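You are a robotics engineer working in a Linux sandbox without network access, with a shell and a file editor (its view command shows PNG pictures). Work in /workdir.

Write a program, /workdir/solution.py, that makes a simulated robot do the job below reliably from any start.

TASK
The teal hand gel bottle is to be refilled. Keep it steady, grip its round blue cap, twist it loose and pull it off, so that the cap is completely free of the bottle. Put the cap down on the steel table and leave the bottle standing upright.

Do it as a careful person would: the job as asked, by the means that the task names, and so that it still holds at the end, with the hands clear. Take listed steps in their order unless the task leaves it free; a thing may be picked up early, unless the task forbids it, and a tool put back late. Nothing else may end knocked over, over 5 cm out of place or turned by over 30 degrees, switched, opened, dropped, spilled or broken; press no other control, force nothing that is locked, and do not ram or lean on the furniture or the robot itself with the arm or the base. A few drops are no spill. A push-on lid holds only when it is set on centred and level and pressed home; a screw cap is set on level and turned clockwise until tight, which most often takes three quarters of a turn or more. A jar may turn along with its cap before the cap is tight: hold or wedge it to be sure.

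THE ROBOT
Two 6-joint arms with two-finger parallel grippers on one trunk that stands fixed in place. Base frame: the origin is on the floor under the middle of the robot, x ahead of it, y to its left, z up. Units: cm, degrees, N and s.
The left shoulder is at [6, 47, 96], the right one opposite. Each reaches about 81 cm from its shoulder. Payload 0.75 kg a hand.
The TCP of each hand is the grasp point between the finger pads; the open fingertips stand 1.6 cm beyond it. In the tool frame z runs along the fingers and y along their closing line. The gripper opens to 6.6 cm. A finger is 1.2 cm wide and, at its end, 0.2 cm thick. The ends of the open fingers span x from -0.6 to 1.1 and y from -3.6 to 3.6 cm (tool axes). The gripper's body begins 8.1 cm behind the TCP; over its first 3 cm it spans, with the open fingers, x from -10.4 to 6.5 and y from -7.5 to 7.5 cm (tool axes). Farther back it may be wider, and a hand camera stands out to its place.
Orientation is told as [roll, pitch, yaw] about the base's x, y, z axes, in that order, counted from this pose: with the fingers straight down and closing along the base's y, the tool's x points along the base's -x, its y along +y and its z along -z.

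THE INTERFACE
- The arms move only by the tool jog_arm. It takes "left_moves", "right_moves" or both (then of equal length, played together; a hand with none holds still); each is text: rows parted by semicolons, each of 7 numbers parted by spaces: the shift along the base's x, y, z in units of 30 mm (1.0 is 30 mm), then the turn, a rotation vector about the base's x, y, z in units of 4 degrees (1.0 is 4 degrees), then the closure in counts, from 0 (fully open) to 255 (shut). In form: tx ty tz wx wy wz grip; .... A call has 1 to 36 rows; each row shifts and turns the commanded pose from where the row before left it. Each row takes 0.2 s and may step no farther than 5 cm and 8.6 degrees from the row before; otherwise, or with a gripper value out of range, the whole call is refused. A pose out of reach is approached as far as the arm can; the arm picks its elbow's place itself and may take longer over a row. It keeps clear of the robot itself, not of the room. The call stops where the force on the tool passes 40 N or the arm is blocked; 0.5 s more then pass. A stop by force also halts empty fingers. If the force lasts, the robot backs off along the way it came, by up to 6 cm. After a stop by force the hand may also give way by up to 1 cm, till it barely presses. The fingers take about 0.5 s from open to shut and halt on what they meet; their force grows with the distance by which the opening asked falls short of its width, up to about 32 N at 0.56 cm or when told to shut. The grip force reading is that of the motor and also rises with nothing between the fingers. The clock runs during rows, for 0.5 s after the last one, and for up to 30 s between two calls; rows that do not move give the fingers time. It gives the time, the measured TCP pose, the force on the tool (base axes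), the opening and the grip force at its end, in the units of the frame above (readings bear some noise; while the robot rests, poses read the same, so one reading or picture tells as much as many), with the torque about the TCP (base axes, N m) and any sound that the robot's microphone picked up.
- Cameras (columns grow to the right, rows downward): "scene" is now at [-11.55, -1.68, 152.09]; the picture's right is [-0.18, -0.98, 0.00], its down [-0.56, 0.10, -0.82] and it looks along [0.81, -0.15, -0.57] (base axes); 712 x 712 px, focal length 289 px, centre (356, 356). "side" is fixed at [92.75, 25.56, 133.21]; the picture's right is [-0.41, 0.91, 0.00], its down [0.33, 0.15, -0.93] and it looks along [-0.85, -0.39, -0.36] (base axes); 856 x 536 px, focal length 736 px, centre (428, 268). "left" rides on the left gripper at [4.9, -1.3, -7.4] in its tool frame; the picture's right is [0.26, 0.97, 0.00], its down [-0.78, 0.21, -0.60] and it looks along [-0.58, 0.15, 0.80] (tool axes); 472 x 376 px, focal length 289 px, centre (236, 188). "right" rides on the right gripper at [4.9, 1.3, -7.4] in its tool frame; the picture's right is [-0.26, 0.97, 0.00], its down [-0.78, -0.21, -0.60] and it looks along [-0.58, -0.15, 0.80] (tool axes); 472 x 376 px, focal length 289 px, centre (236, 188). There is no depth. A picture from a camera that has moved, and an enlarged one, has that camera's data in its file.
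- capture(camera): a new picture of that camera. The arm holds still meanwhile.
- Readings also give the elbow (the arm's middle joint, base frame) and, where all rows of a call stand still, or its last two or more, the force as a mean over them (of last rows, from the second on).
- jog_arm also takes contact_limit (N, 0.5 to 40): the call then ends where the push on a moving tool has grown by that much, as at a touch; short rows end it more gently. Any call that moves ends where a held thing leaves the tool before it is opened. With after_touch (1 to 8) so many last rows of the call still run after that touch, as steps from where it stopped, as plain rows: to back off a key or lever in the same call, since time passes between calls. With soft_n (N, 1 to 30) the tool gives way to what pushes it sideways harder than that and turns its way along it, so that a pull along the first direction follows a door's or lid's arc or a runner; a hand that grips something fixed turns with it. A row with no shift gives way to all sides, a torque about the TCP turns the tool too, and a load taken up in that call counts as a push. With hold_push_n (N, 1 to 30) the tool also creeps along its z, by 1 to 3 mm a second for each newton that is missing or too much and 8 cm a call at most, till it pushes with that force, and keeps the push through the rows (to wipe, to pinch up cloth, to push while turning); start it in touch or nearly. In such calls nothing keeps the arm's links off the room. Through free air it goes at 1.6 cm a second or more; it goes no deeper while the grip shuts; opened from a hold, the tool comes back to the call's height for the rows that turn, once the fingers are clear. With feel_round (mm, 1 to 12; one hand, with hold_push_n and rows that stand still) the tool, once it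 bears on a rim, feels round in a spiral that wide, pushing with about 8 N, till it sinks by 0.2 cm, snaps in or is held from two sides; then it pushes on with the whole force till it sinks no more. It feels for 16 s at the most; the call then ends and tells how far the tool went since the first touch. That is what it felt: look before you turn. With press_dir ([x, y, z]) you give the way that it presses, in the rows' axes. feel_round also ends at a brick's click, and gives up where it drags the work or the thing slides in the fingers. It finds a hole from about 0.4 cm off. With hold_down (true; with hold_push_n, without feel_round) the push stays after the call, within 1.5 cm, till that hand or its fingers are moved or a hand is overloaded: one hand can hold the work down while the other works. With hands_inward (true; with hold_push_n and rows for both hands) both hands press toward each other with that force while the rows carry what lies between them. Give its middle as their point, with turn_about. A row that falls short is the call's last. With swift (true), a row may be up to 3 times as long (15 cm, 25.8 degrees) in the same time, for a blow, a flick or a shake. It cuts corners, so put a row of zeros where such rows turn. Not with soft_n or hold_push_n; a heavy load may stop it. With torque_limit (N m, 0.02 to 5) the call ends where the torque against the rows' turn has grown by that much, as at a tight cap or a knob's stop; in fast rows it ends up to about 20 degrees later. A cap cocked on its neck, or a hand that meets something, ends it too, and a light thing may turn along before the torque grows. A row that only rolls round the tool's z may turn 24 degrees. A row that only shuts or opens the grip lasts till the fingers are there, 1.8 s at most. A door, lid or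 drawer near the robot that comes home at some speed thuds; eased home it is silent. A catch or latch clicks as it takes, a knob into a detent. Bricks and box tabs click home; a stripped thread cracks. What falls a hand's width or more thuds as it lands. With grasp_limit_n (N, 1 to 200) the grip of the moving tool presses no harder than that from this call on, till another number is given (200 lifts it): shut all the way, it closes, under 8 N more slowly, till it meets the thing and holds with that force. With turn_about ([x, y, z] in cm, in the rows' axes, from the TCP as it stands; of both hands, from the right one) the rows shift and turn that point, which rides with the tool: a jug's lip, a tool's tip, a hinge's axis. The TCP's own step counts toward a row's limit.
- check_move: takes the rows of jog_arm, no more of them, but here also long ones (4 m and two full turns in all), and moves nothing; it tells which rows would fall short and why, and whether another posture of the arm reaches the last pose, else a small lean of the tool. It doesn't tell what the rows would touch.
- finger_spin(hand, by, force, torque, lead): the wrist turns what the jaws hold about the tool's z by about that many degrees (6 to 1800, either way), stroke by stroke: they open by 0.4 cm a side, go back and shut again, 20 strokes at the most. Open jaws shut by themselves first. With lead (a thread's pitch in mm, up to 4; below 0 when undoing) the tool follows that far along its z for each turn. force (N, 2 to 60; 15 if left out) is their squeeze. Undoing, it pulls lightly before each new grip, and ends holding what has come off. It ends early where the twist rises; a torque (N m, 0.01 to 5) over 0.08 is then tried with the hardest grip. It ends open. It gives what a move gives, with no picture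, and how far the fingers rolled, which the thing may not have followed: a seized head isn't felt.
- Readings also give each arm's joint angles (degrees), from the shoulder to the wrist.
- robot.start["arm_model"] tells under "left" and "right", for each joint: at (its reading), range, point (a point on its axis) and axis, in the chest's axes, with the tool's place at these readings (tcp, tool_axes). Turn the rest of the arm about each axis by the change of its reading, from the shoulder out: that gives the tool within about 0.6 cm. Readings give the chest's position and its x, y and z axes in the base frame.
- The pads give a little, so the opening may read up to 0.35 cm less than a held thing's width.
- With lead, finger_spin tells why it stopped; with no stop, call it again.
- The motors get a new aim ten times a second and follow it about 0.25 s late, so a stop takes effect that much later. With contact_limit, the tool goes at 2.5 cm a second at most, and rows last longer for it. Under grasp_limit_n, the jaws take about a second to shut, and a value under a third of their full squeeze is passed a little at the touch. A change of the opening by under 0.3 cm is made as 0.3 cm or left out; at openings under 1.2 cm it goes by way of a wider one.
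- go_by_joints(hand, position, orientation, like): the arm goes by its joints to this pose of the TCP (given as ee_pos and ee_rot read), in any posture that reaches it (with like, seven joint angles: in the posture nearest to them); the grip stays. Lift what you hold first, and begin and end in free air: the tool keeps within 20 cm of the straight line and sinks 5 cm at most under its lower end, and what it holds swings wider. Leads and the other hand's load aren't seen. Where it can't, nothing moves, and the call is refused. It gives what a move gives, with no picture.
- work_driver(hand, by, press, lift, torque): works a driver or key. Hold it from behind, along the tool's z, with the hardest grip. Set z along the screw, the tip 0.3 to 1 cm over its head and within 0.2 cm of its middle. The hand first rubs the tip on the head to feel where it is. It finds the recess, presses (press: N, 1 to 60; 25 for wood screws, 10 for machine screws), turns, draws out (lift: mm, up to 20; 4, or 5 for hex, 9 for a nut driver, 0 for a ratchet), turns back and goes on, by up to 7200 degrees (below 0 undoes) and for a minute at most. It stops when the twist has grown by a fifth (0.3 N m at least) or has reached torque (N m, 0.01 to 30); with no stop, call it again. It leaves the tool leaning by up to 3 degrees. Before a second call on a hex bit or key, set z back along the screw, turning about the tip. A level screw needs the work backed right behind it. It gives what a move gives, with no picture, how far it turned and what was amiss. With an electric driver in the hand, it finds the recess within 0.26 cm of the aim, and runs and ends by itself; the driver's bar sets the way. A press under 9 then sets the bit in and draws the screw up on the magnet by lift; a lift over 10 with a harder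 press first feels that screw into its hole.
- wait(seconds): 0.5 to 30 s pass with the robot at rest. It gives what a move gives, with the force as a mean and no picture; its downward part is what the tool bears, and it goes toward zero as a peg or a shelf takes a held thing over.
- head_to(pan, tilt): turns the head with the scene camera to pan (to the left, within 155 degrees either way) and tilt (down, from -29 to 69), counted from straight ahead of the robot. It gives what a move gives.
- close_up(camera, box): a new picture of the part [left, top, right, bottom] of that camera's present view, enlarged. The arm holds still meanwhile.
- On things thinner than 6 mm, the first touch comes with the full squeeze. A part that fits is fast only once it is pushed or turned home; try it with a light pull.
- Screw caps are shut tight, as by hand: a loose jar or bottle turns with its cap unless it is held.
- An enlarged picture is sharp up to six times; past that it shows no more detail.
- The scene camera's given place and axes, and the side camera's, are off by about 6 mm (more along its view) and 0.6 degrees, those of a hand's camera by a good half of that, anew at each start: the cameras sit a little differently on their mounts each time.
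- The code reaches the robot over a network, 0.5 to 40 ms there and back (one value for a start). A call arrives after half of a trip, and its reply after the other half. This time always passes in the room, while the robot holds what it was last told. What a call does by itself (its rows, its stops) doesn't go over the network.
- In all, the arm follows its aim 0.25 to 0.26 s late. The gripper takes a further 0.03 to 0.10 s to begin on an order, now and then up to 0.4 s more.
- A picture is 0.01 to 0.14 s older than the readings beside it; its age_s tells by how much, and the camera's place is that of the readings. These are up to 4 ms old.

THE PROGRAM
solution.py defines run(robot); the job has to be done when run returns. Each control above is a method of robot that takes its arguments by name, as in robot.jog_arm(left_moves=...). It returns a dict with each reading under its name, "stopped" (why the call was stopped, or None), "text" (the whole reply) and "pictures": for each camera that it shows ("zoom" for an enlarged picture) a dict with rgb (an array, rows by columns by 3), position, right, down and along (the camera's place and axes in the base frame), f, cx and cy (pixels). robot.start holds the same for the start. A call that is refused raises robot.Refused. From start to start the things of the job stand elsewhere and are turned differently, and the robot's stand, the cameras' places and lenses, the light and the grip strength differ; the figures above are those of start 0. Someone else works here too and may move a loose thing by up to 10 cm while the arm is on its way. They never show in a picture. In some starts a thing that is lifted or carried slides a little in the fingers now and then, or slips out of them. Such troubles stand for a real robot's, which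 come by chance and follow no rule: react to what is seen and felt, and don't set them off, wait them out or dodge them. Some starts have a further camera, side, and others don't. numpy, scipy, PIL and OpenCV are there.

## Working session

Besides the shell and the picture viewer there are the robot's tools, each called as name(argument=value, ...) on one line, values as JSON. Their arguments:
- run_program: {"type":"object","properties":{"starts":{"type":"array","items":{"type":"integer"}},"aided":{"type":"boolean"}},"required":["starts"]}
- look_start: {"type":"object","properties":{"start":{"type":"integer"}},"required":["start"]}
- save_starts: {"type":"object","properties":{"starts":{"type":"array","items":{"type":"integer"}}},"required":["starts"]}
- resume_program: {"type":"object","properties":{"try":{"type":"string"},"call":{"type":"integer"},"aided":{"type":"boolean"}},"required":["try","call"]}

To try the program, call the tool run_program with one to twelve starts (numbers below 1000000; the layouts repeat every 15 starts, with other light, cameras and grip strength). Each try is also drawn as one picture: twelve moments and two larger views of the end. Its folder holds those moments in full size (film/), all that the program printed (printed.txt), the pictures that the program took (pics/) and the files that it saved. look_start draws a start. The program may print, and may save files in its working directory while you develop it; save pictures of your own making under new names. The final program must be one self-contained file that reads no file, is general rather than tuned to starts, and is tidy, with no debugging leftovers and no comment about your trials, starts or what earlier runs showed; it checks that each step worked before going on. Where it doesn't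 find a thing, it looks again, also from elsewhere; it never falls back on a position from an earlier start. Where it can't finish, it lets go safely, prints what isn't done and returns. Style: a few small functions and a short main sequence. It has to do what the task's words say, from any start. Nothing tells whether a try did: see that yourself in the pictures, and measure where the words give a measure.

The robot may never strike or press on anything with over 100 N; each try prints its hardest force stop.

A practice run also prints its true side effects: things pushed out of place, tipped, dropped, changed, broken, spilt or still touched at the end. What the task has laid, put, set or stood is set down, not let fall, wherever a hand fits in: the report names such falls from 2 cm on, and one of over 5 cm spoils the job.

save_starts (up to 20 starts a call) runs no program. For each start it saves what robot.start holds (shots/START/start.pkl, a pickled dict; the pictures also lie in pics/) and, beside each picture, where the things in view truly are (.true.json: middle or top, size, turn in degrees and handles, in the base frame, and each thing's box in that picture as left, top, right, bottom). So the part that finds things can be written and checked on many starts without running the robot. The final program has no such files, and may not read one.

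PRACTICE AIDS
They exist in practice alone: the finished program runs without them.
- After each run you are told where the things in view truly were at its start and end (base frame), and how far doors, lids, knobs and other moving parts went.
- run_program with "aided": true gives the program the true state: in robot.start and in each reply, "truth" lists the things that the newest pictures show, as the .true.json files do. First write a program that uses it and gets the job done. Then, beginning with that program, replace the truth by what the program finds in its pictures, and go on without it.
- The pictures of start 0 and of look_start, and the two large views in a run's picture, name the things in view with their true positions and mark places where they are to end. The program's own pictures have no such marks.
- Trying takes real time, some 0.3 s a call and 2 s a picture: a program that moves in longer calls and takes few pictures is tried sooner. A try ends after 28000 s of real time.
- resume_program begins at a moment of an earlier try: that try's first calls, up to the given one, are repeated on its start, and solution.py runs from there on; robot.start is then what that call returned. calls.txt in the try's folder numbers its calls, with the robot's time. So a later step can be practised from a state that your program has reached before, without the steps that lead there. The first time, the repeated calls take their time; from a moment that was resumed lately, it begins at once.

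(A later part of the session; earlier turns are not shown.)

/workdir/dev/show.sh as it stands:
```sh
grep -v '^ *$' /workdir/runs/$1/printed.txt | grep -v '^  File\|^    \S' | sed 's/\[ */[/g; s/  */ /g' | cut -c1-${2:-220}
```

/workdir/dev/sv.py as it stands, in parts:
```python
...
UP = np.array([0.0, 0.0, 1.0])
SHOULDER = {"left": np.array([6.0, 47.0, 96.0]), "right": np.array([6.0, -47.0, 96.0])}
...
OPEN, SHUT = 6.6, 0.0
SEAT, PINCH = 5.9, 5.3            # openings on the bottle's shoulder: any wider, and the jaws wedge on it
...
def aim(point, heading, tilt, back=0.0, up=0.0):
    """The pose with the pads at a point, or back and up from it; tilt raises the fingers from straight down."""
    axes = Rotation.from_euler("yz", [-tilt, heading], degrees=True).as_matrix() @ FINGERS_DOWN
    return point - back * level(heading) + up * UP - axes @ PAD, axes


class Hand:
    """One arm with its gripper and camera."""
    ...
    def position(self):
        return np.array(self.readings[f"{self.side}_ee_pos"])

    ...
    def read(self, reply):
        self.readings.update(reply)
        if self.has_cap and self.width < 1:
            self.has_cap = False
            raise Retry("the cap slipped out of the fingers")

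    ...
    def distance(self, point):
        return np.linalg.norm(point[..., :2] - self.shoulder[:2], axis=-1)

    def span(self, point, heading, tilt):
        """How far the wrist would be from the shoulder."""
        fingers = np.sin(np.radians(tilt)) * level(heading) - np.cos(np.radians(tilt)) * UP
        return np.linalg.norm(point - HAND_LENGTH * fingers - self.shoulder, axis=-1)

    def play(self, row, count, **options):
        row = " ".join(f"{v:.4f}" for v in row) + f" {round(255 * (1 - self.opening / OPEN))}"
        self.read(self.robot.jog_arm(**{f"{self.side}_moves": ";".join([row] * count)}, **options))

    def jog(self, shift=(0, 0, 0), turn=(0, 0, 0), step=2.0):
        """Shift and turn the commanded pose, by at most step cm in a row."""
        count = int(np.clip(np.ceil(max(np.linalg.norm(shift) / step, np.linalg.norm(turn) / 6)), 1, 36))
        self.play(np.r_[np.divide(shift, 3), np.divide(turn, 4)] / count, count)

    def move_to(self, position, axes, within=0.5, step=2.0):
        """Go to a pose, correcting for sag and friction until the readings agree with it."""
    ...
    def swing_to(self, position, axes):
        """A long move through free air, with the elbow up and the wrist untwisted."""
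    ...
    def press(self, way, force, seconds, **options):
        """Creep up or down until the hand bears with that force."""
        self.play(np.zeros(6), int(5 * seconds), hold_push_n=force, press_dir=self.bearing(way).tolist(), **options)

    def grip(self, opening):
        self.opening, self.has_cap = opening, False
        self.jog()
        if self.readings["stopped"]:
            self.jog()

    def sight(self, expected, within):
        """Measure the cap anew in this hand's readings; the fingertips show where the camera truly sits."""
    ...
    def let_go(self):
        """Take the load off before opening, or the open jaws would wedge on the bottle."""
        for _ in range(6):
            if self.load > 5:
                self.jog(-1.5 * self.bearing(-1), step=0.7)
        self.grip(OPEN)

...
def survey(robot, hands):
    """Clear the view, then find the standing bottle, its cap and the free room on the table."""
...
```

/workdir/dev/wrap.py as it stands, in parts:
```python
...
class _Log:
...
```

View /tmp/a.png

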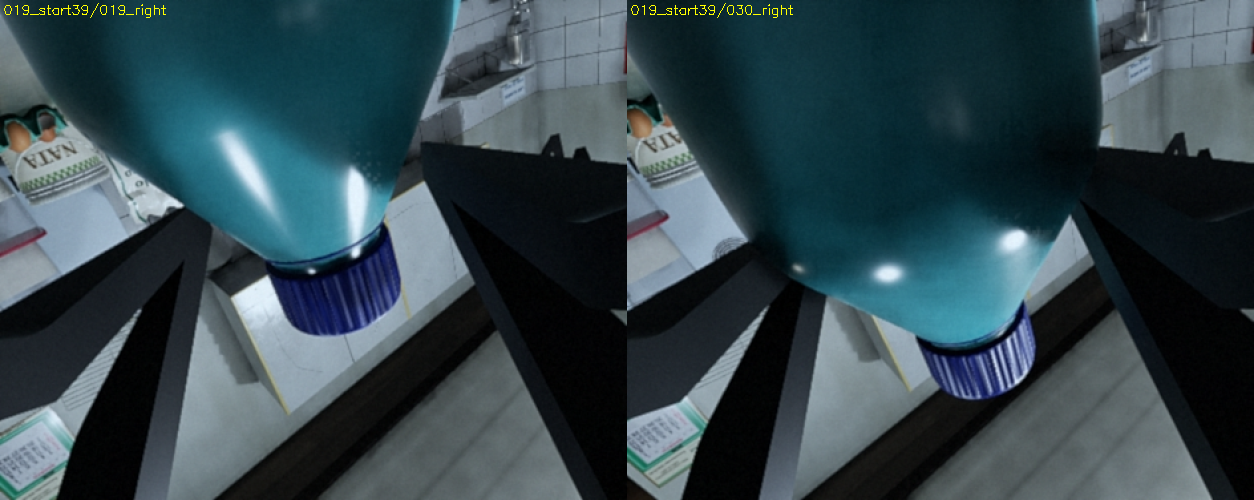

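```bash
cd /workdir && cat > dev/exp1.py <<'E'


def run(robot):
    robot=_Log(robot)
    readings=dict(robot.start)
    h=Hand.__new__(Hand); h.robot,h.side,h.readings,h.shoulder,h.sign,h.has_cap=robot,'right',readings,SHOULDER['right'],-1,False
    h.opening=SEAT
    h.press(-1,14,seconds=5)
    print('   grasp',readings['right_grasp_force'],readings['right_torque'])
    print(readings['text'])
    robot.capture(camera='right')
    print(' '*3000)
E
cat dev/sv.py dev/wrap.py dev/exp1.py > solution.py
```

```text
(no output)
```

resume_program(try="018_start39", call=14, aided=true)

```text
start 39: the program ran to its end; ended at 21 s after 2 calls; force stops 0; side effects: teal bottle is still touched; picture: runs/020_start39/film.png
truly, at the start (base frame, cm): hand gel bottle middle [47.0, 4.4, 95.8], turned -143.0 degrees; lid middle [47.0, 4.4, 101.1], turned -143.0 degrees; water bottle cap middle [43.8, 45.5, 90.7], turned -45.0 degrees
truly, at the end (base frame, cm): hand gel bottle middle [47.0, 4.4, 95.8], turned -143.0 degrees; lid middle [47.0, 4.4, 101.1], turned -143.0 degrees; water bottle cap middle [43.8, 45.5, 90.7], turned -45.0 degrees; oven mitt middle [49.7, 4.2, 56.8], turned -33.0 degrees; purple mug middle [72.8, -27.7, 94.6], turned -107.0 degrees
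```

```bash
cd /workdir && bash dev/show.sh 020_start39 230
```

```text
1 21s press R [47.38 4.3 97.53] r[81 84 0] q[80 -66 -47 51] F[3 4 17] w6.48 o115.60 w6.60 F3 [47.0, 4.4, 95.8] -143 0 | 101.1 -143
 grasp 29.4 [-0.25, 0.07, -0.21]
time: 20.8
left_ee_pos: [27.65, 46.93, 115.6]
left_ee_rot: [-0.1, 1.1, 0.2]
left_contact_force: [5.4, -0.3, 2.6]
left_mean force: [5.62, -0.56, 2.55]
left_torque: [-0.04, -0.11, 0.02]
left_gripper_width: 6.6
left_grasp_force: 0.0
left_joint angles: [0.0, -23.3, 0.0, 94.5, 0.1, 109.9, 0.3]
left_elbow: [-0.39, 47.0, 125.92]
right_ee_pos: [47.38, 4.3, 97.53]
right_ee_rot: [-5.0, -84.4, 86.4]
right_contact_force: [3.4, 3.6, 17.2]
right_mean force: [2.81, 2.5, 11.77]
right_torque: [-0.25, 0.07, -0.21]
right_gripper_width: 6.48
right_grasp_force: 29.4
right_joint angles: [39.5, 40.6, 0.0, 80.4, -65.9, -46.8, 51.3]
right_elbow: [24.61, -31.7, 114.9]
right joints allow a turn about the tool's z of: [120.0, -220.0]
chest position: [-0.03, -0.03, 96.0]
chest axes: [[1.0, 0.0, 0.0002], [0.0, 1.0, 0.0001], [-0.0002, -0.0001, 1.0]]
head pan, tilt: [0.1, 46.1]
```

```bash
cd /workdir && cat > dev/exp1.py <<'E'


def run(robot):
    robot=_Log(robot)
    readings=dict(robot.start)
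    h=Hand.__new__(Hand); h.robot,h.side,h.readings,h.shoulder,h.sign,h.has_cap=robot,'right',readings,SHOULDER['right'],-1,False
    h.opening=SEAT
    h.press(-1,14,seconds=1.6)
    print('   grasp',readings['right_grasp_force'],readings['right_torque'])
    for k in range(3):
        h.press(-1,14,seconds=1.6)
        print('   grasp',readings['right_grasp_force'],readings['right_torque'])
    print(' '*3000)
E
cat dev/sv.py dev/wrap.py dev/exp1.py > solution.py
```

```text
(no output)
```

resume_program(try="018_start39", call=14, aided=true)

```text
start 39: the program ran to its end; ended at 24 s after 4 calls; force stops 0; side effects: teal bottle is still touched; picture: runs/021_start39/film.png
truly, at the start (base frame, cm): hand gel bottle middle [47.0, 4.4, 95.8], turned -143.0 degrees; lid middle [47.0, 4.4, 101.1], turned -143.0 degrees; water bottle cap middle [43.8, 45.5, 90.7], turned -45.0 degrees
truly, at the end (base frame, cm): hand gel bottle middle [47.0, 4.4, 95.8], turned -143.0 degrees; lid middle [47.0, 4.4, 101.1], turned -143.0 degrees; water bottle cap middle [43.8, 45.5, 90.7], turned -45.0 degrees; purple mug middle [72.8, -27.7, 94.6], turned -107.0 degrees; oven mitt middle [49.7, 4.2, 56.8], turned -33.0 degrees
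```

```bash
cd /workdir && bash dev/show.sh 021_start39 230
```

```text
1 18s press R [47.39 4.38 98.3 ] r[82 83 0] q[80 -69 -46 55] F[2 3 12] w5.71 o115.60 w6.60 F3 [47.0, 4.4, 95.8] -143 0 | 101.1 -143
 grasp 25.3 [-0.12, -0.11, -0.06]
2 20s press R [47.4 4.37 98.29] r[82 84 0] q[80 -68 -46 53] F[2 1 16] w5.71 o115.60 w6.60 F2 [47.0, 4.4, 95.8] -143 0 | 101.1 -143
 grasp 25.4 [-0.31, 0.01, -0.2]
3 22s press R [47.4 4.37 98.29] r[81 84 0] q[80 -67 -46 53] F[6 4 17] w5.74 o115.62 w6.60 F2 [47.0, 4.4, 95.8] -143 0 | 101.1 -143
 grasp 25.8 [-0.17, 0.01, -0.12]
4 24s press R [47.4 4.36 98.29] r[81 85 0] q[80 -67 -46 52] F[3 4 17] w5.71 o115.62 w6.60 F1 [47.0, 4.4, 95.8] -143 0 | 101.1 -143
 grasp 24.7 [-0.3, 0.02, -0.15]
```

```bash
cd /workdir && sed -i 's/h.press(-1,14,seconds=1.6)$/h.press(-1,14,seconds=2.6)/' dev/exp1.py && cat dev/sv.py dev/wrap.py dev/exp1.py > solution.py
```

```text
(no output)
```

resume_program(try="018_start39", call=14, aided=true)

```text
start 39: the program ran to its end; ended at 28 s after 4 calls; force stops 0; side effects: teal bottle is still touched; picture: runs/022_start39/film.png
truly, at the start (base frame, cm): hand gel bottle middle [47.0, 4.4, 95.8], turned -143.0 degrees; lid middle [47.0, 4.4, 101.1], turned -143.0 degrees; water bottle cap middle [43.8, 45.5, 90.7], turned -45.0 degrees
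truly, at the end (base frame, cm): hand gel bottle middle [47.0, 4.4, 95.8], turned -144.0 degrees; lid middle [47.0, 4.4, 101.1], turned -144.0 degrees; water bottle cap middle [43.8, 45.5, 90.7], turned -45.0 degrees; oven mitt middle [49.7, 4.2, 56.8], turned -33.0 degrees; purple mug middle [72.8, -27.7, 94.6], turned -107.0 degrees
```

```bash
cd /workdir && bash dev/show.sh 022_start39 230; sed -i 's/h.press(-1,14,seconds=2.6)$/h.press(-1,14,seconds=1.21)/' dev/exp1.py && cat dev/sv.py dev/wrap.py dev/exp1.py > solution.py
```

```text
1 18s press R [47.37 4.31 97.54] r[82 84 0] q[80 -67 -46 53] F[4 4 14] w6.48 o115.60 w6.60 F3 [47.0, 4.4, 95.8] -143 0 | 101.1 -143
 grasp 29.7 [-0.23, 0.0, -0.25]
2 22s press R [47.38 4.3 97.53] r[81 84 0] q[80 -66 -47 51] F[3 2 17] w6.48 o115.61 w6.60 F2 [47.0, 4.4, 95.8] -143 0 | 101.1 -143
 grasp 29.7 [-0.28, 0.04, -0.15]
3 25s press R [47.38 4.29 97.53] r[81 85 0] q[80 -66 -47 51] F[2 2 18] w6.48 o115.62 w6.60 F2 [47.0, 4.4, 95.8] -144 0 | 101.1 -144
 grasp 29.3 [-0.28, -0.01, -0.18]
4 28s press R [47.38 4.29 97.52] r[81 85 -1] q[80 -65 -47 51] F[1 0 17] w6.48 o115.63 w6.60 F1 [47.0, 4.4, 95.8] -144 0 | 101.1 -144
 grasp 29.1 [-0.27, -0.01, -0.19]
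```

resume_program(try="018_start39", call=14, aided=true)

```text
start 39: the program ran to its end; ended at 23 s after 4 calls; force stops 0; side effects: teal bottle is still touched; picture: runs/023_start39/film.png
truly, at the start (base frame, cm): hand gel bottle middle [47.0, 4.4, 95.8], turned -143.0 degrees; lid middle [47.0, 4.4, 101.1], turned -143.0 degrees; water bottle cap middle [43.8, 45.5, 90.7], turned -45.0 degrees
truly, at the end (base frame, cm): hand gel bottle middle [47.0, 4.4, 95.8], turned -143.0 degrees; lid middle [47.0, 4.4, 101.1], turned -143.0 degrees; water bottle cap middle [43.8, 45.5, 90.7], turned -45.0 degrees; purple mug middle [72.8, -27.7, 94.6], turned -107.0 degrees; oven mitt middle [49.7, 4.2, 56.8], turned -33.0 degrees
```

```bash
cd /workdir && bash dev/show.sh 023_start39 230
```

```text
1 18s press R [47.42 4.39 98.29] r[82 82 0] q[79 -70 -45 56] F[0 1 8] w5.76 o115.60 w6.60 F3 [47.0, 4.4, 95.8] -143 0 | 101.1 -143
 grasp 26.1 [0.11, 0.03, -0.13]
2 19s press R [47.41 4.37 98.3 ] r[82 84 0] q[80 -68 -46 54] F[3 2 15] w5.71 o115.60 w6.60 F3 [47.0, 4.4, 95.8] -143 0 | 101.1 -143
 grasp 25.0 [-0.3, 0.02, -0.21]
3 21s press R [47.42 4.37 98.31] r[82 84 -1] q[80 -68 -46 53] F[2 1 16] w5.74 o115.60 w6.60 F2 [47.0, 4.4, 95.8] -143 0 | 101.1 -143
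 grasp 25.1 [-0.17, 0.03, -0.2]
4 23s press R [47.41 4.37 98.33] r[82 84 -1] q[80 -67 -46 53] F[5 5 16] w5.66 o115.62 w6.60 F2 [47.0, 4.4, 95.8] -143 0 | 101.1 -143
 grasp 23.4 [-0.22, 0.05, -0.04]
```

```bash
cd /workdir && cat > dev/exp2.py <<'E'


def run(robot):
    robot=_Log(robot)
    readings=dict(robot.start)
    hands=[Hand(robot,s,readings) for s in SHOULDER]
    scene=survey(robot,hands)
    turner,hand=sorted(hands,key=lambda h:h.distance(scene.bottle))
    cap=scene.bottle
    tilt = np.interp(hand.distance(cap), [68, 77], [82, 87])
    headings = hand.heading(cap) - hand.sign * np.arange(31)
    heading = headings[abs(hand.span(cap, headings, tilt) - 51).argmin()]
    hand.swing_to(*aim(cap, heading, tilt, back=18, up=7))
    for back, up, within, doubt in ((16, -1, 1.5, 12), (6, -1, 0.8, 6)):
        hand.move_to(*aim(cap, heading, tilt, back, up), within)
        cap = hand.sight(cap, doubt)
    def st():
        d={x['name']:x for x in readings['truth']}.get('hand gel bottle',{})
        return f"dz{hand.position[2]-cap[2]:.2f} w{hand.width:.2f} g{readings[hand.side+'_grasp_force']:.0f} F{hand.load:.0f} t{d.get('tilt')}"
    for k in range(6):
        hand.move_to(*aim(cap, heading, tilt, 0, -1.3), 0.6)
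        cap = hand.sight(cap, 3)
        v=k%3
        if v==0:
            hand.move_to(*aim(cap, heading, tilt, up=-3.0), within=0.4, step=0.7)
            hand.grip(SEAT); a=st()
            hand.press(-1,5,seconds=1.21); a+=' | '+st()
            hand.opening=PINCH
        elif v==1:
            hand.move_to(*aim(cap, heading, tilt, up=-3.7), within=0.4, step=0.7); a=st()
            hand.opening=5.0
        else:
            hand.move_to(*aim(cap, heading, tilt, up=-3.7), within=0.4, step=0.7); a=st()
            hand.opening=SHUT
        hand.press(-1,17,seconds=5,hold_down=True)
        a+=' | '+st()
        robot.wait(seconds=5); hand.jog()
        hand.let_go()
        a+=' | '+st()
        hand.move_to(hand.position + 3 * UP, hand.axes, within=1.2, step=0.7)
        print('RES',v,a)
    print(' '*3000)
E
cat dev/sv.py dev/wrap.py dev/exp2.py > solution.py
```

```text
(no output)
```

run_program(starts=[39,43,44,37,42,46,40,38,33,34], aided=true)

```text
start 39: the program ran to its end; ended at 168 s after 101 calls; force stops 0; side effects: none; picture: runs/024_start39/film.png
truly, at the start (base frame, cm): hand gel bottle middle [47.0, 4.4, 95.8], turned -143.0 degrees; lid middle [47.0, 4.4, 101.1], turned -143.0 degrees; water bottle cap middle [43.8, 45.5, 90.7], turned -45.0 degrees
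truly, at the end (base frame, cm): hand gel bottle middle [46.4, 4.2, 95.8], turned -141.0 degrees; lid middle [46.4, 4.2, 101.1], turned -141.0 degrees; water bottle cap middle [43.8, 45.5, 90.7], turned -45.0 degrees; purple mug middle [72.8, -27.7, 94.6], turned -107.0 degrees

start 43: the program ran to its end; ended at 171 s after 113 calls; force stops 0; side effects: none; picture: runs/024_start43/film.png
truly, at the start (base frame, cm): hand gel bottle middle [48.4, -16.9, 95.8], turned -135.0 degrees; lid middle [48.4, -16.9, 101.1], turned -135.0 degrees; water bottle cap middle [43.8, 45.6, 90.7], turned -45.0 degrees
truly, at the end (base frame, cm): hand gel bottle middle [48.5, -16.2, 95.8], turned -129.0 degrees; lid middle [48.5, -16.2, 101.1], turned -129.0 degrees; purple mug middle [65.1, -35.4, 94.6], turned -107.0 degrees

start 44: the program ran to its end; ended at 158 s after 97 calls; force stops 0; side effects: none; picture: runs/024_start44/film.png
truly, at the start (base frame, cm): hand gel bottle middle [52.4, 1.2, 95.8], turned 160.0 degrees; lid middle [52.4, 1.2, 101.1], turned 160.0 degrees; water bottle cap middle [47.4, 42.0, 90.7], turned -45.0 degrees; purple mug middle [64.2, -27.2, 94.6], turned -107.0 degrees
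truly, at the end (base frame, cm): hand gel bottle middle [52.5, 0.9, 95.8], turned 165.0 degrees; lid middle [52.5, 0.9, 101.1], turned 165.0 degrees; purple mug middle [64.2, -27.2, 94.6], turned -107.0 degrees; water bottle cap middle [47.4, 42.0, 90.7], turned -45.0 degrees

start 37: the program ran to its end; ended at 178 s after 106 calls; force stops 0; side effects: none; picture: runs/024_start37/film.png
truly, at the start (base frame, cm): hand gel bottle middle [46.1, 11.5, 95.8], turned 48.0 degrees; lid middle [46.1, 11.5, 101.1], turned 47.0 degrees; water bottle cap middle [47.4, 42.0, 90.7], turned -45.0 degrees
truly, at the end (base frame, cm): hand gel bottle middle [46.5, 10.7, 95.8], turned 45.0 degrees; lid middle [46.5, 10.7, 101.1], turned 45.0 degrees; water bottle cap middle [47.4, 42.0, 90.7], turned -45.0 degrees

start 42: the program ran to its end; ended at 181 s after 114 calls; force stops 0; side effects: none; picture: runs/024_start42/film.png
truly, at the start (base frame, cm): hand gel bottle middle [55.2, -12.6, 95.8], turned -55.0 degrees; water bottle cap middle [47.4, 42.0, 90.7], turned -45.0 degrees; lid middle [55.2, -12.6, 101.1], turned -55.0 degrees; water bottle middle [75.9, 55.3, 100.6], turned -53.0 degrees
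truly, at the end (base frame, cm): hand gel bottle middle [54.7, -12.1, 95.8], turned -63.0 degrees; lid middle [54.7, -12.1, 101.1], turned -63.0 degrees

start 46: the program ran to its end; ended at 161 s after 99 calls; force stops 0; side effects: none; picture: runs/024_start46/film.png
truly, at the start (base frame, cm): hand gel bottle middle [48.5, -0.7, 95.8], turned 96.0 degrees; lid middle [48.5, -0.7, 101.1], turned 96.0 degrees; water bottle cap middle [47.4, 42.0, 90.7], turned -45.0 degrees
truly, at the end (base frame, cm): hand gel bottle middle [50.9, -0.2, 95.8], turned 100.0 degrees; lid middle [50.9, -0.2, 101.1], turned 100.0 degrees; purple mug middle [67.4, -40.2, 94.6], turned -107.0 degrees; water bottle cap middle [47.4, 42.0, 90.7], turned -45.0 degrees

start 40: the program ran to its end; ended at 185 s after 120 calls; force stops 0; side effects: none; picture: runs/024_start40/film.png
truly, at the start (base frame, cm): hand gel bottle middle [48.3, -17.9, 95.8], turned 123.0 degrees; lid middle [48.3, -17.9, 101.1], turned 123.0 degrees; purple mug middle [31.1, -62.9, 94.6], turned -152.0 degrees
truly, at the end (base frame, cm): hand gel bottle middle [48.0, -17.3, 95.8], turned 130.0 degrees; lid middle [48.0, -17.3, 101.1], turned 130.0 degrees; purple mug middle [31.1, -62.9, 94.6], turned -152.0 degrees; water bottle cap middle [68.2, 1.2, 90.7], turned -90.0 degrees

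start 38: the program ran to its end; ended at 171 s after 103 calls; force stops 0; side effects: none; picture: runs/024_start38/film.png
truly, at the start (base frame, cm): hand gel bottle middle [51.5, 0.9, 95.8], turned 110.0 degrees; lid middle [51.5, 0.9, 101.1], turned 110.0 degrees; water bottle cap middle [50.9, 38.5, 90.7], turned -45.0 degrees
truly, at the end (base frame, cm): hand gel bottle middle [50.5, 0.6, 95.8], turned 113.0 degrees; lid middle [50.5, 0.6, 101.1], turned 113.0 degrees; purple mug middle [66.0, -29.0, 94.6], turned -107.0 degrees; water bottle cap middle [50.9, 38.5, 90.7], turned -45.0 degrees

start 33: the program ran to its end; ended at 168 s after 104 calls; force stops 0; side effects: none; picture: runs/024_start33/film.png
truly, at the start (base frame, cm): hand gel bottle middle [39.8, 9.0, 95.8], turned -107.0 degrees; lid middle [39.8, 9.0, 101.1], turned -107.0 degrees; water bottle cap middle [47.4, 42.0, 90.7], turned -45.0 degrees
truly, at the end (base frame, cm): hand gel bottle middle [39.5, 8.6, 95.8], turned -103.0 degrees; lid middle [39.5, 8.6, 101.1], turned -103.0 degrees; water bottle cap middle [47.4, 42.0, 90.7], turned -45.0 degrees; purple mug middle [64.4, -27.4, 94.6], turned -107.0 degrees

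start 34: the program ran to its end; ended at 158 s after 96 calls; force stops 0; side effects: none; picture: runs/024_start34/film.png
truly, at the start (base frame, cm): hand gel bottle middle [32.3, 3.3, 95.8], turned 58.0 degrees; lid middle [32.3, 3.3, 101.1], turned 58.0 degrees; purple mug middle [54.8, -17.8, 94.6], turned -107.0 degrees; water bottle cap middle [43.8, 45.5, 90.7], turned -45.0 degrees
truly, at the end (base frame, cm): hand gel bottle middle [31.8, 2.5, 95.8], turned 55.0 degrees; lid middle [31.8, 2.5, 101.1], turned 55.0 degrees; water bottle cap middle [43.8, 45.5, 90.7], turned -45.0 degrees; purple mug middle [54.8, -17.8, 94.6], turned -107.0 degrees
```

```bash
cd /workdir && for v in 0 1 2; do grep "RES $v" runs/024_start*/printed.txt | sed 's/runs.024_//; s/.printed.txt//'; done
```

```text
start33:RES 0 dz-2.33 w5.89 g0 F4 t0 | dz-3.57 w5.93 g1 F8 t0 | dz-3.50 w5.62 g20 F23 t0 | dz-3.65 w6.61 g0 F3 t0
start33:RES 0 dz-2.53 w5.89 g0 F5 t0 | dz-3.59 w5.93 g1 F8 t0 | dz-3.52 w5.62 g20 F24 t0 | dz-3.61 w6.61 g0 F2 t0
start34:RES 0 dz-2.44 w5.92 g0 F4 t0 | dz-3.37 w5.92 g1 F9 t0 | dz-3.30 w5.53 g14 F25 t0 | dz-3.82 w6.61 g0 F5 t0
start34:RES 0 dz-2.45 w5.92 g0 F5 t0 | dz-3.46 w5.92 g1 F8 t0 | dz-3.24 w5.56 g14 F25 t0 | dz-3.69 w6.61 g0 F4 t0
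start37:RES 0 dz-2.35 w5.90 g0 F4 t0 | dz-3.55 w5.92 g0 F8 t0 | dz-3.54 w5.46 g8 F24 t0 | dz-3.57 w6.60 g0 F0 t0
start37:RES 0 dz-2.72 w5.88 g0 F6 t0 | dz-3.76 w5.92 g1 F8 t0 | dz-3.74 w5.68 g19 F24 t0 | dz-3.72 w6.60 g0 F0 t0
start38:RES 0 dz-2.63 w5.88 g0 F3 t0 | dz-3.71 w5.92 g1 F7 t0 | dz-3.61 w5.66 g17 F24 t0 | dz-3.81 w6.59 g0 F3 t0
start38:RES 0 dz-2.51 w5.88 g0 F5 t0 | dz-3.62 w5.92 g2 F8 t0 | dz-3.50 w5.66 g14 F22 t0 | dz-3.60 w6.59 g0 F3 t0
start39:RES 0 dz-2.82 w5.90 g0 F4 t0 | dz-3.79 w5.93 g1 F6 t0 | dz-3.65 w5.64 g22 F22 t0 | dz-3.55 w6.60 g0 F-1 t0
start39:RES 0 dz-2.62 w5.90 g0 F3 t0 | dz-3.72 w5.93 g1 F7 t0 | dz-3.60 w5.69 g21 F21 t0 | dz-3.50 w6.55 g0 F0 t0
start40:RES 0 dz-2.53 w5.90 g0 F3 t0 | dz-3.28 w5.90 g0 F6 t0 | dz-3.47 w5.46 g5 F22 t0 | dz-3.66 w6.60 g0 F4 t0
start40:RES 0 dz-2.26 w5.90 g0 F3 t0 | dz-3.12 w5.90 g0 F6 t0 | dz-3.49 w5.46 g5 F21 t0 | dz-3.57 w6.60 g0 F5 t0
start42:RES 0 dz-2.65 w5.89 g0 F2 t0 | dz-3.74 w5.91 g0 F6 t0 | dz-3.61 w5.59 g12 F21 t0 | dz-3.92 w6.58 g0 F2 t0
start42:RES 0 dz-2.56 w5.89 g0 F2 t0 | dz-3.71 w5.91 g0 F6 t0 | dz-3.70 w5.67 g15 F21 t1 | dz-3.89 w6.60 g0 F2 t0
start43:RES 0 dz-2.42 w5.89 g0 F4 t0 | dz-3.51 w5.92 g1 F7 t0 | dz-3.49 w5.47 g15 F22 t1 | dz-3.63 w6.59 g0 F3 t0
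start43:RES 0 dz-2.46 w5.89 g0 F5 t0 | dz-3.73 w5.92 g1 F6 t0 | dz-3.58 w5.54 g16 F22 t1 | dz-3.83 w6.59 g0 F2 t0
start44:RES 0 dz-2.36 w5.90 g0 F4 t0 | dz-3.54 w5.92 g0 F6 t0 | dz-3.36 w5.40 g9 F22 t0 | dz-3.65 w6.56 g0 F2 t0
start44:RES 0 dz-2.67 w5.88 g0 F4 t0 | dz-3.66 w5.92 g1 F9 t0 | dz-3.49 w5.57 g18 F23 t0 | dz-3.70 w6.60 g0 F2 t0
start46:RES 0 dz-2.76 w5.90 g0 F4 t0 | dz-3.75 w5.90 g0 F8 t0 | dz-3.70 w5.55 g10 F22 t0 | dz-3.94 w6.60 g0 F3 t0
start46:RES 0 dz-2.75 w5.90 g0 F3 t0 | dz-3.33 w5.90 g1 F6 t0 | dz-4.53 w6.25 g30 F-1 t1 | dz-4.29 w6.60 g0 F-3 t0
start33:RES 1 dz-3.25 w6.61 g0 F4 t0 | dz-3.11 w5.21 g14 F23 t0 | dz-3.15 w6.61 g0 F2 t0
start33:RES 1 dz-3.29 w6.61 g0 F7 t0 | dz-3.07 w5.24 g17 F23 t0 | dz-3.31 w6.61 g0 F2 t0
start34:RES 1 dz-3.18 w6.61 g0 F7 t0 | dz-2.87 w5.14 g8 F25 t0 | dz-3.34 w6.61 g0 F4 t0
start34:RES 1 dz-3.18 w6.61 g0 F6 t0 | dz-2.87 w5.21 g11 F24 t0 | dz-3.08 w6.58 g0 F-3 t0
start37:RES 1 dz-3.30 w6.60 g0 F5 t0 | dz-3.33 w5.22 g11 F24 t0 | dz-3.31 w6.56 g0 F-0 t0
start37:RES 1 dz-3.23 w6.60 g0 F6 t0 | dz-3.23 w5.16 g10 F23 t0 | dz-3.22 w6.56 g0 F-0 t0
start38:RES 1 dz-3.07 w6.59 g0 F5 t0 | dz-3.18 w5.22 g9 F22 t0 | dz-3.32 w6.59 g0 F3 t0
start38:RES 1 dz-3.05 w6.59 g0 F6 t0 | dz-3.16 w5.22 g9 F23 t0 | dz-3.29 w6.59 g0 F3 t0
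start39:RES 1 dz-3.51 w6.60 g0 F3 t0 | dz-3.13 w5.16 g13 F22 t0 | dz-3.08 w6.60 g0 F-0 t0
start39:RES 1 dz-3.04 w6.55 g0 F4 t0 | dz-3.10 w5.14 g10 F22 t0 | dz-3.26 w6.60 g0 F2 t0
start40:RES 1 dz-3.40 w6.60 g0 F6 t0 | dz-3.37 w5.26 g11 F22 t1 | dz-3.54 w6.58 g0 F3 t0
start40:RES 1 dz-3.12 w6.60 g0 F4 t0 | dz-3.30 w5.17 g5 F23 t0 | dz-3.22 w6.60 g0 F-0 t0
start42:RES 1 dz-3.70 w6.58 g0 F4 t0 | dz-3.40 w5.28 g15 F21 t0 | dz-3.52 w6.58 g0 F2 t0
start42:RES 1 dz-3.44 w6.60 g0 F3 t0 | dz-3.22 w5.14 g8 F21 t0 | dz-3.38 w6.60 g0 F2 t0
start43:RES 1 dz-3.19 w6.59 g0 F3 t0 | dz-2.85 w4.99 g0 F-1 t0 | dz-2.93 w6.59 g0 F-2 t0
start43:RES 1 dz-3.56 w6.59 g0 F5 t0 | dz-3.14 w5.12 g10 F21 t0 | dz-3.41 w6.59 g0 F4 t0
start44:RES 1 dz-3.05 w6.56 g0 F5 t0 | dz-2.93 w5.09 g2 F-0 t0 | dz-2.68 w6.60 g0 F-0 t0
start44:RES 1 dz-3.03 w6.60 g0 F6 t0 | dz-2.95 w5.14 g8 F23 t0 | dz-3.27 w6.60 g0 F1 t0
start46:RES 1 dz-3.16 w6.60 g0 F5 t0 | dz-3.51 w5.17 g6 F23 t0 | dz-3.78 w6.60 g0 F1 t0
start46:RES 1 dz-3.18 w6.60 g0 F6 t0 | dz-3.27 w5.15 g9 F23 t0 | dz-3.55 w6.60 g0 F2 t0
start33:RES 2 dz-3.01 w6.61 g0 F5 t0 | dz-2.81 w4.90 g30 F23 t0 | dz-3.02 w6.57 g0 F2 t0
start33:RES 2 dz-3.34 w6.61 g0 F6 t0 | dz-3.04 w5.02 g31 F23 t0 | dz-3.15 w6.57 g0 F2 t0
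start34:RES 2 dz-3.22 w6.61 g0 F5 t0 | dz-2.30 w4.38 g30 F25 t0 | dz-2.89 w6.61 g0 F6 t0
start34:RES 2 dz-3.19 w6.58 g0 F6 t0 | dz-2.54 w4.69 g27 F23 t0 | dz-2.27 w6.61 g0 F0 t0
start37:RES 2 dz-3.01 w6.56 g0 F5 t0 | dz-2.75 w4.48 g30 F23 t0 | dz-2.71 w6.58 g0 F-0 t0
start37:RES 2 dz-3.01 w6.56 g0 F6 t0 | dz-2.76 w4.56 g30 F24 t0 | dz-2.65 w6.60 g0 F0 t0
start38:RES 2 dz-3.19 w6.59 g0 F6 t0 | dz-2.67 w4.59 g30 F23 t0 | dz-2.82 w6.59 g0 F2 t0
start38:RES 2 dz-3.16 w6.59 g0 F5 t0 | dz-3.05 w5.14 g30 F23 t1 | dz-3.39 w6.59 g0 F1 t0
start39:RES 2 dz-3.14 w6.60 g0 F4 t0 | dz-2.51 w4.44 g29 F22 t0 | dz-2.45 w6.60 g0 F-1 t0
start39:RES 2 dz-3.35 w6.60 g0 F4 t0 | dz-3.01 w4.94 g29 F23 t0 | dz-2.95 w6.60 g0 F-1 t0
start40:RES 2 dz-3.41 w6.58 g0 F3 t0 | dz-3.12 w5.39 g29 F23 t1 | dz-2.92 w6.60 g0 F-0 t0
start40:RES 2 dz-3.59 w6.60 g0 F5 t0 | dz-2.86 w4.95 g32 F22 t1 | dz-2.67 w6.60 g0 F-2 t0
start42:RES 2 dz-3.04 w6.58 g0 F4 t0 | dz-2.76 w4.62 g28 F22 t1 | dz-2.93 w6.60 g0 F2 t0
start42:RES 2 dz-3.48 w6.60 g0 F4 t0 | dz-2.92 w4.72 g28 F22 t1 | dz-3.06 w6.60 g0 F3 t0
start43:RES 2 dz-3.09 w6.59 g0 F5 t0 | dz-2.17 w4.22 g28 F21 t1 | dz-2.37 w6.59 g0 F2 t0
start43:RES 2 dz-3.46 w6.59 g0 F5 t0 | dz-2.74 w4.67 g30 F21 t1 | dz-2.91 w6.59 g0 F2 t0
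start44:RES 2 dz-3.20 w6.60 g0 F5 t0 | dz-2.41 w4.36 g30 F22 t0 | dz-2.51 w6.58 g0 F3 t0
start44:RES 2 dz-3.15 w6.60 g0 F5 t0 | dz-2.76 w4.70 g32 F22 t0 | dz-2.80 w6.60 g0 F3 t0
start46:RES 2 dz-3.32 w6.60 g0 F6 t0 | dz-2.30 w3.85 g29 F22 t0 | dz-2.34 w6.60 g0 F4 t0
start46:RES 2 dz-3.30 w6.60 g0 F5 t0 | dz-2.70 w4.30 g28 F22 t0 | dz-2.86 w6.60 g0 F3 t0
```

```bash
cd /workdir && grep -h -B2 -A2 STOP runs/024_start*/printed.txt | cut -c1-330
```

```text
30 42s move_to L [ 46.65 -17.6  100.69] r[-56  90   0] q[ 53   7 -16  -7] F[-2  1  4] w6.59 o115.71 w6.59 F1 [48.5, -16.7, 95.8] -134 0 | 101.1 -134
31 44s move_to L [ 46.9  -17.63  98.65] r[-57  89   0] q[ 53   5 -17  -5] F[-14  20   3] w6.59 o115.72 w6.59 F0 [48.5, -16.7, 95.8] -134 0 | 101.1 -134
32 45s press L [ 46.95 -17.66  98.99] r[-57  91   0] q[ 53   5 -19  -5] F[ 3 -5 -1] w4.99 o115.72 w6.59 F-5 [48.6, -16.7, 95.8] -132 0 | 101.1 -132 STOP stopped in row 1 (left hand): the held thing left the tool; the commanded pose is now the measured one
34 51s  L [ 46.94 -17.65  98.99] r[-56  90   0] q[ 53   5 -19  -5] F[ 2 -3 -2] w4.99 o115.78 w6.59 F-4 [48.6, -16.7, 95.8] -132 0 | 101.1 -132
35 52s grip<let_go L [ 46.95 -17.63  98.91] r[-56  90   0] q[ 53   5 -18  -5] F[ 2 -4 -2] w6.59 o115.79 w6.59 F-2 [48.6, -16.7, 95.8] -132 0 | 101.1 -132
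--
28 42s move_to R [49.82  2.71 99.95] r[70 81  0] q[ 84 -60 -34  51] F[4 3 5] w6.56 o115.68 w6.60 F1 [52.4, 1.1, 95.8] 160 0 | 101.1 160
29 43s move_to R [49.95  2.82 98.26] r[69 81  0] q[ 84 -59 -34  48] F[-6 -5  5] w6.56 o115.69 w6.60 F0 [52.4, 1.1, 95.8] 160 0 | 101.1 160
30 45s press R [49.85  2.97 98.38] r[70 82  0] q[ 84 -56 -36  46] F[ 0 -1  0] w5.09 o115.70 w6.60 F-6 [52.4, 1.1, 95.8] 161 0 | 101.2 161 STOP stopped in row 2 (right hand): the held thing left the tool; the commanded pose is now the measured one
32 51s  R [49.83  3.06 98.69] r[70 83  0] q[ 84 -56 -36  46] F[3 4 0] w5.00 o115.74 w6.60 F-2 [52.4, 1.1, 95.8] 161 0 | 101.1 161
33 52s grip<let_go R [49.79  3.07 98.63] r[70 82  0] q[ 84 -57 -36  46] F[-1  0  0] w6.60 o115.74 w6.60 F-3 [52.4, 1.1, 95.8] 161 0 | 101.1 161
--
64 97s grip L [52.32  0.4  99.5 ] r[-77  81   0] q[ 78 -76 -46  62] F[-11   6   3] w5.90 o115.84 w6.60 F-0 [49.7, -0.5, 95.8] 99 0 | 101.1 99
65 99s press L [52.32  0.31 98.92] r[-78  82   0] q[ 78 -74 -46  60] F[ 2 -3  6] w5.90 o115.84 w6.60 F0 [49.8, -0.5, 95.8] 99 0 | 101.1 99
66 101s press L [52.29  0.33 97.72] r[-78  83   0] q[ 79 -71 -48  56] F[-4  4 -1] w6.25 o115.85 w6.60 F-0 [50.1, -0.4, 95.8] 99 1 | 101.2 99 STOP stopped in row 1 (left hand): the held thing left the tool; the commanded pose is now the measured one
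68 108s  L [52.32  0.32 97.85] r[-78  83   0] q[ 79 -72 -48  57] F[ 5 -3  0] w6.17 o115.85 w6.60 F-0 [50.2, -0.4, 95.9] 100 2 | 101.2 100
69 108s grip<let_go L [52.33  0.29 97.96] r[-78  83   0] q[ 79 -71 -48  57] F[ 5 -4 -3] w6.60 o115.85 w6.60 F0 [50.0, -0.4, 95.8] 100 0 | 101.1 100
```

```bash
cd /workdir && sed -n 58,68p runs/024_start46/calls.txt; bash dev/show.sh 024_start46 200 | grep -E '^(5[6-9]|6[0-9]) ' ; cat > dev/exp1.py <<'E'


def run(robot):
    robot=_Log(robot)
    readings=dict(robot.start)
    h=Hand.__new__(Hand); h.robot,h.side,h.readings,h.shoulder,h.sign,h.has_cap=robot,'left',readings,SHOULDER['left'],1,False
    print(readings['left_gripper_width'],readings['left_ee_pos'])
    h.opening=PINCH
    h.jog()
    print('   grasp',readings['left_grasp_force'])
    h.press(-1,17,seconds=5,hold_down=True)
    print('   grasp',readings['left_grasp_force'])
    print(' '*3000)
E
cat dev/sv.py dev/wrap.py dev/exp1.py > solution.py
```

```text
58 92.8 s jog_arm
59 93.6 s jog_arm
60 94.3 s jog_arm
61 94.4 s capture
62 95.7 s jog_arm
63 96.4 s jog_arm
64 97.4 s jog_arm
65 99.1 s jog_arm
66 101.2 s jog_arm
67 106.7 s wait
68 107.5 s jog_arm
56 91s move_to L [51.65 0.09 102.22] r[-78 80 -1] q[78 -80 -44 68] F[10 -6 0] w6.60 o115.84 w6.60 F0 [49.7, -0.5, 95.8] 99 0 | 101.1 99
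57 92s move_to L [51.64 0.16 102.09] r[-77 81 -1] q[78 -79 -44 67] F[8 -6 2] w6.60 o115.84 w6.60 F0 [49.7, -0.5, 95.8] 99 0 | 101.1 99
58 93s move_to L [51.64 0.17 102.13] r[-77 81 0] q[78 -78 -44 66] F[5 -6 4] w6.60 o115.84 w6.60 F0 [49.7, -0.5, 95.8] 99 0 | 101.1 99
59 94s move_to L [51.64 0.19 102.02] r[-77 81 0] q[78 -78 -44 65] F[3 -3 5] w6.60 o115.84 w6.60 F1 [49.7, -0.5, 95.8] 99 0 | 101.1 99
60 94s move_to L [51.65 0.09 101.56] r[-77 81 0] q[79 -77 -44 64] F[3 -3 6] w6.60 o115.84 w6.60 F-0 [49.7, -0.5, 95.8] 99 0 | 101.1 99
62 96s move_to L [51.85 0.1 99.51] r[-78 81 -1] q[79 -76 -45 62] F[-12 6 3] w6.60 o115.84 w6.60 F1 [49.7, -0.5, 95.8] 99 0 | 101.1 99
63 96s move_to L [52.27 0.39 99.51] r[-78 81 -1] q[78 -76 -45 63] F[-17 10 2] w6.60 o115.84 w6.60 F0 [49.7, -0.5, 95.8] 99 0 | 101.1 99
64 97s grip L [52.32 0.4 99.5 ] r[-77 81 0] q[78 -76 -46 62] F[-11 6 3] w5.90 o115.84 w6.60 F-0 [49.7, -0.5, 95.8] 99 0 | 101.1 99
65 99s press L [52.32 0.31 98.92] r[-78 82 0] q[78 -74 -46 60] F[2 -3 6] w5.90 o115.84 w6.60 F0 [49.8, -0.5, 95.8] 99 0 | 101.1 99
66 101s press L [52.29 0.33 97.72] r[-78 83 0] q[79 -71 -48 56] F[-4 4 -1] w6.25 o115.85 w6.60 F-0 [50.1, -0.4, 95.8] 99 1 | 101.2 99 STOP stopped in row 1 (left hand): the held thing left the tool; t
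68 108s L [52.32 0.32 97.85] r[-78 83 0] q[79 -72 -48 57] F[5 -3 0] w6.17 o115.85 w6.60 F-0 [50.2, -0.4, 95.9] 100 2 | 101.2 100
69 108s grip<let_go L [52.33 0.29 97.96] r[-78 83 0] q[79 -71 -48 57] F[5 -4 -3] w6.60 o115.85 w6.60 F0 [50.0, -0.4, 95.8] 100 0 | 101.1 100
```

resume_program(try="024_start46", call=65, aided=true)

```text
start 46: the program ran to its end; ended at 107 s after 2 calls; force stops 0; side effects: teal bottle is still touched; picture: runs/025_start46/film.png
truly, at the start (base frame, cm): hand gel bottle middle [48.5, -0.7, 95.8], turned 96.0 degrees; lid middle [48.5, -0.7, 101.1], turned 96.0 degrees; water bottle cap middle [47.4, 42.0, 90.7], turned -45.0 degrees
truly, at the end (base frame, cm): hand gel bottle middle [50.1, -0.5, 95.8], turned 99.0 degrees; lid middle [50.2, -0.5, 101.1], turned 99.0 degrees; oven mitt middle [53.2, 0.6, 56.8], turned -33.0 degrees; purple mug middle [67.4, -40.2, 94.6], turned -107.0 degrees; water bottle cap middle [47.4, 42.0, 90.7], turned -45.0 degrees
```

```bash
cd /workdir && bash dev/show.sh 025_start46 330
```

```text
5.9 [52.28, 0.34, 98.5]
1 102s L [52.28 0.34 98.48] r[-78 82 0] q[78 -74 -47 59] F[-5 2 6] w5.60 o115.84 w6.60 F1 [50.1, -0.5, 95.8] 98 0 | 101.2 98
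 grasp 14.9
2 107s press L [52.3 0.38 98.44] r[-78 85 0] q[79 -68 -49 54] F[-2 1 22] w5.55 o115.84 w6.60 F0 [50.1, -0.5, 95.8] 99 0 | 101.1 99
 grasp 13.9
```

```bash
cd /workdir && python3 - <<'E'
s=open('dev/exp2.py').read()
a=s.index("        if v==0:"); b=s.index("        a+=' | '+st()\n        robot.wait")
s=s[:a]+'''        if v==0:
            hand.move_to(*aim(cap, heading, tilt, up=-4.1), within=0.35, step=0.7); a=st()
            hand.opening=SHUT
            hand.play(np.zeros(6),1,grasp_limit_n=14); a+=' | '+st()
            hand.press(-1,17,seconds=3); a+=' | '+st()
            hand.press(-1,17,seconds=2,hold_down=True,grasp_limit_n=200)
        elif v==1:
            hand.move_to(*aim(cap, heading, tilt, up=-4.1), within=0.35, step=0.7); a=st()
            hand.opening=SHUT
            hand.press(-1,17,seconds=5,hold_down=True,grasp_limit_n=20)
        else:
            hand.move_to(*aim(cap, heading, tilt, up=-3.0), within=0.4, step=0.7)
            hand.grip(SEAT); a=st()
            hand.press(-1,7,seconds=2); a+=' | '+st()
            hand.opening=SHUT
            hand.play(np.zeros(6),1,grasp_limit_n=22); a+=' | '+st()
            hand.press(-1,17,seconds=4,hold_down=True)
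'''+s[b:]
s=s.replace("robot.wait(seconds=5); hand.jog()","hand.play(np.zeros(6),1,grasp_limit_n=200) if 0 else None")
open('dev/exp2.py','w').write(s)
E
cat dev/sv.py dev/wrap.py dev/exp2.py > solution.py; python3 -c "import solution"
```

```text
(no output)
```

run_program(starts=[39,43,44,37,42,46,40,38,33,34], aided=true)

```text
start 39: the program ran to its end; ended at 133 s after 96 calls; force stops 0; side effects: none; picture: runs/026_start39/film.png
truly, at the start (base frame, cm): hand gel bottle middle [47.0, 4.4, 95.8], turned -143.0 degrees; lid middle [47.0, 4.4, 101.1], turned -143.0 degrees; water bottle cap middle [43.8, 45.5, 90.7], turned -45.0 degrees
truly, at the end (base frame, cm): hand gel bottle middle [46.6, 4.1, 95.8], turned -145.0 degrees; lid middle [46.6, 4.1, 101.1], turned -145.0 degrees; water bottle cap middle [43.8, 45.5, 90.7], turned -45.0 degrees; purple mug middle [72.8, -27.7, 94.6], turned -107.0 degrees; oven mitt middle [49.7, 4.2, 56.8], turned -33.0 degrees

start 43: the program ran to its end; ended at 143 s after 107 calls; force stops 0; side effects: none; picture: runs/026_start43/film.png
truly, at the start (base frame, cm): hand gel bottle middle [48.4, -16.9, 95.8], turned -135.0 degrees; lid middle [48.4, -16.9, 101.1], turned -135.0 degrees; water bottle cap middle [43.8, 45.6, 90.7], turned -45.0 degrees
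truly, at the end (base frame, cm): hand gel bottle middle [48.5, -16.5, 95.8], turned -129.0 degrees; lid middle [48.5, -16.5, 101.1], turned -129.0 degrees; purple mug middle [65.1, -35.4, 94.6], turned -107.0 degrees

start 44: the program ran to its end; ended at 133 s after 91 calls; force stops 0; side effects: none; picture: runs/026_start44/film.png
truly, at the start (base frame, cm): hand gel bottle middle [52.4, 1.2, 95.8], turned 160.0 degrees; lid middle [52.4, 1.2, 101.1], turned 160.0 degrees; water bottle cap middle [47.4, 42.0, 90.7], turned -45.0 degrees; purple mug middle [64.2, -27.2, 94.6], turned -107.0 degrees
truly, at the end (base frame, cm): hand gel bottle middle [52.0, 0.9, 95.8], turned 165.0 degrees; lid middle [52.0, 0.9, 101.1], turned 165.0 degrees; purple mug middle [64.2, -27.2, 94.6], turned -107.0 degrees; water bottle cap middle [47.4, 42.0, 90.7], turned -45.0 degrees; oven mitt middle [53.2, 0.6, 56.8], turned -33.0 degrees

start 37: the program ran to its end; ended at 137 s after 97 calls; force stops 0; side effects: none; picture: runs/026_start37/film.png
truly, at the start (base frame, cm): hand gel bottle middle [46.1, 11.5, 95.8], turned 48.0 degrees; lid middle [46.1, 11.5, 101.1], turned 47.0 degrees; water bottle cap middle [47.4, 42.0, 90.7], turned -45.0 degrees
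truly, at the end (base frame, cm): hand gel bottle middle [46.3, 10.9, 95.8], turned 43.0 degrees; lid middle [46.3, 10.9, 101.1], turned 43.0 degrees; water bottle cap middle [47.4, 42.0, 90.7], turned -45.0 degrees

start 42: the program ran to its end; ended at 139 s after 107 calls; force stops 0; side effects: none; picture: runs/026_start42/film.png
truly, at the start (base frame, cm): hand gel bottle middle [55.2, -12.6, 95.8], turned -55.0 degrees; water bottle cap middle [47.4, 42.0, 90.7], turned -45.0 degrees; lid middle [55.2, -12.6, 101.1], turned -55.0 degrees; water bottle middle [75.9, 55.3, 100.6], turned -53.0 degrees
truly, at the end (base frame, cm): hand gel bottle middle [54.6, -12.2, 95.8], turned -62.0 degrees; lid middle [54.6, -12.2, 101.1], turned -62.0 degrees

start 46: the program ran to its end; ended at 132 s after 93 calls; force stops 0; side effects: none; picture: runs/026_start46/film.png
truly, at the start (base frame, cm): hand gel bottle middle [48.5, -0.7, 95.8], turned 96.0 degrees; lid middle [48.5, -0.7, 101.1], turned 96.0 degrees; water bottle cap middle [47.4, 42.0, 90.7], turned -45.0 degrees
truly, at the end (base frame, cm): hand gel bottle middle [50.3, -0.3, 95.8], turned 98.0 degrees; lid middle [50.3, -0.3, 101.1], turned 98.0 degrees; purple mug middle [67.4, -40.2, 94.6], turned -107.0 degrees; water bottle cap middle [47.4, 42.0, 90.7], turned -45.0 degrees; oven mitt middle [53.2, 0.6, 56.8], turned -33.0 degrees

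start 40: the program ran to its end; ended at 145 s after 110 calls; force stops 0; side effects: none; picture: runs/026_start40/film.png
truly, at the start (base frame, cm): hand gel bottle middle [48.3, -17.9, 95.8], turned 123.0 degrees; lid middle [48.3, -17.9, 101.1], turned 123.0 degrees; purple mug middle [31.1, -62.9, 94.6], turned -152.0 degrees
truly, at the end (base frame, cm): hand gel bottle middle [47.8, -17.6, 95.8], turned 125.0 degrees; lid middle [47.8, -17.6, 101.1], turned 125.0 degrees; purple mug middle [31.1, -62.9, 94.6], turned -152.0 degrees; water bottle cap middle [68.2, 1.2, 90.7], turned -90.0 degrees

start 38: the program ran to its end; ended at 136 s after 97 calls; force stops 0; side effects: none; picture: runs/026_start38/film.png
truly, at the start (base frame, cm): hand gel bottle middle [51.5, 0.9, 95.8], turned 110.0 degrees; lid middle [51.5, 0.9, 101.1], turned 110.0 degrees; water bottle cap middle [50.9, 38.5, 90.7], turned -45.0 degrees
truly, at the end (base frame, cm): hand gel bottle middle [50.8, 0.5, 95.8], turned 114.0 degrees; lid middle [50.8, 0.5, 101.1], turned 114.0 degrees; purple mug middle [66.0, -29.0, 94.6], turned -107.0 degrees; water bottle cap middle [50.9, 38.5, 90.7], turned -45.0 degrees; oven mitt middle [56.7, -2.9, 56.8], turned -33.0 degrees

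start 33: the program ran to its end; ended at 132 s after 92 calls; force stops 0; side effects: none; picture: runs/026_start33/film.png
truly, at the start (base frame, cm): hand gel bottle middle [39.8, 9.0, 95.8], turned -107.0 degrees; lid middle [39.8, 9.0, 101.1], turned -107.0 degrees; water bottle cap middle [47.4, 42.0, 90.7], turned -45.0 degrees
truly, at the end (base frame, cm): hand gel bottle middle [38.9, 8.5, 95.8], turned -105.0 degrees; lid middle [38.9, 8.5, 101.1], turned -105.0 degrees; water bottle cap middle [47.4, 42.0, 90.7], turned -45.0 degrees; purple mug middle [64.4, -27.4, 94.6], turned -107.0 degrees

start 34: the program ran to its end; ended at 127 s after 93 calls; force stops 0; side effects: none; picture: runs/026_start34/film.png
truly, at the start (base frame, cm): hand gel bottle middle [32.3, 3.3, 95.8], turned 58.0 degrees; lid middle [32.3, 3.3, 101.1], turned 58.0 degrees; purple mug middle [54.8, -17.8, 94.6], turned -107.0 degrees; water bottle cap middle [43.8, 45.5, 90.7], turned -45.0 degrees
truly, at the end (base frame, cm): hand gel bottle middle [31.4, 2.5, 95.8], turned 54.0 degrees; lid middle [31.4, 2.5, 101.1], turned 54.0 degrees; water bottle cap middle [43.8, 45.5, 90.7], turned -45.0 degrees; purple mug middle [54.8, -17.8, 94.6], turned -107.0 degrees
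```

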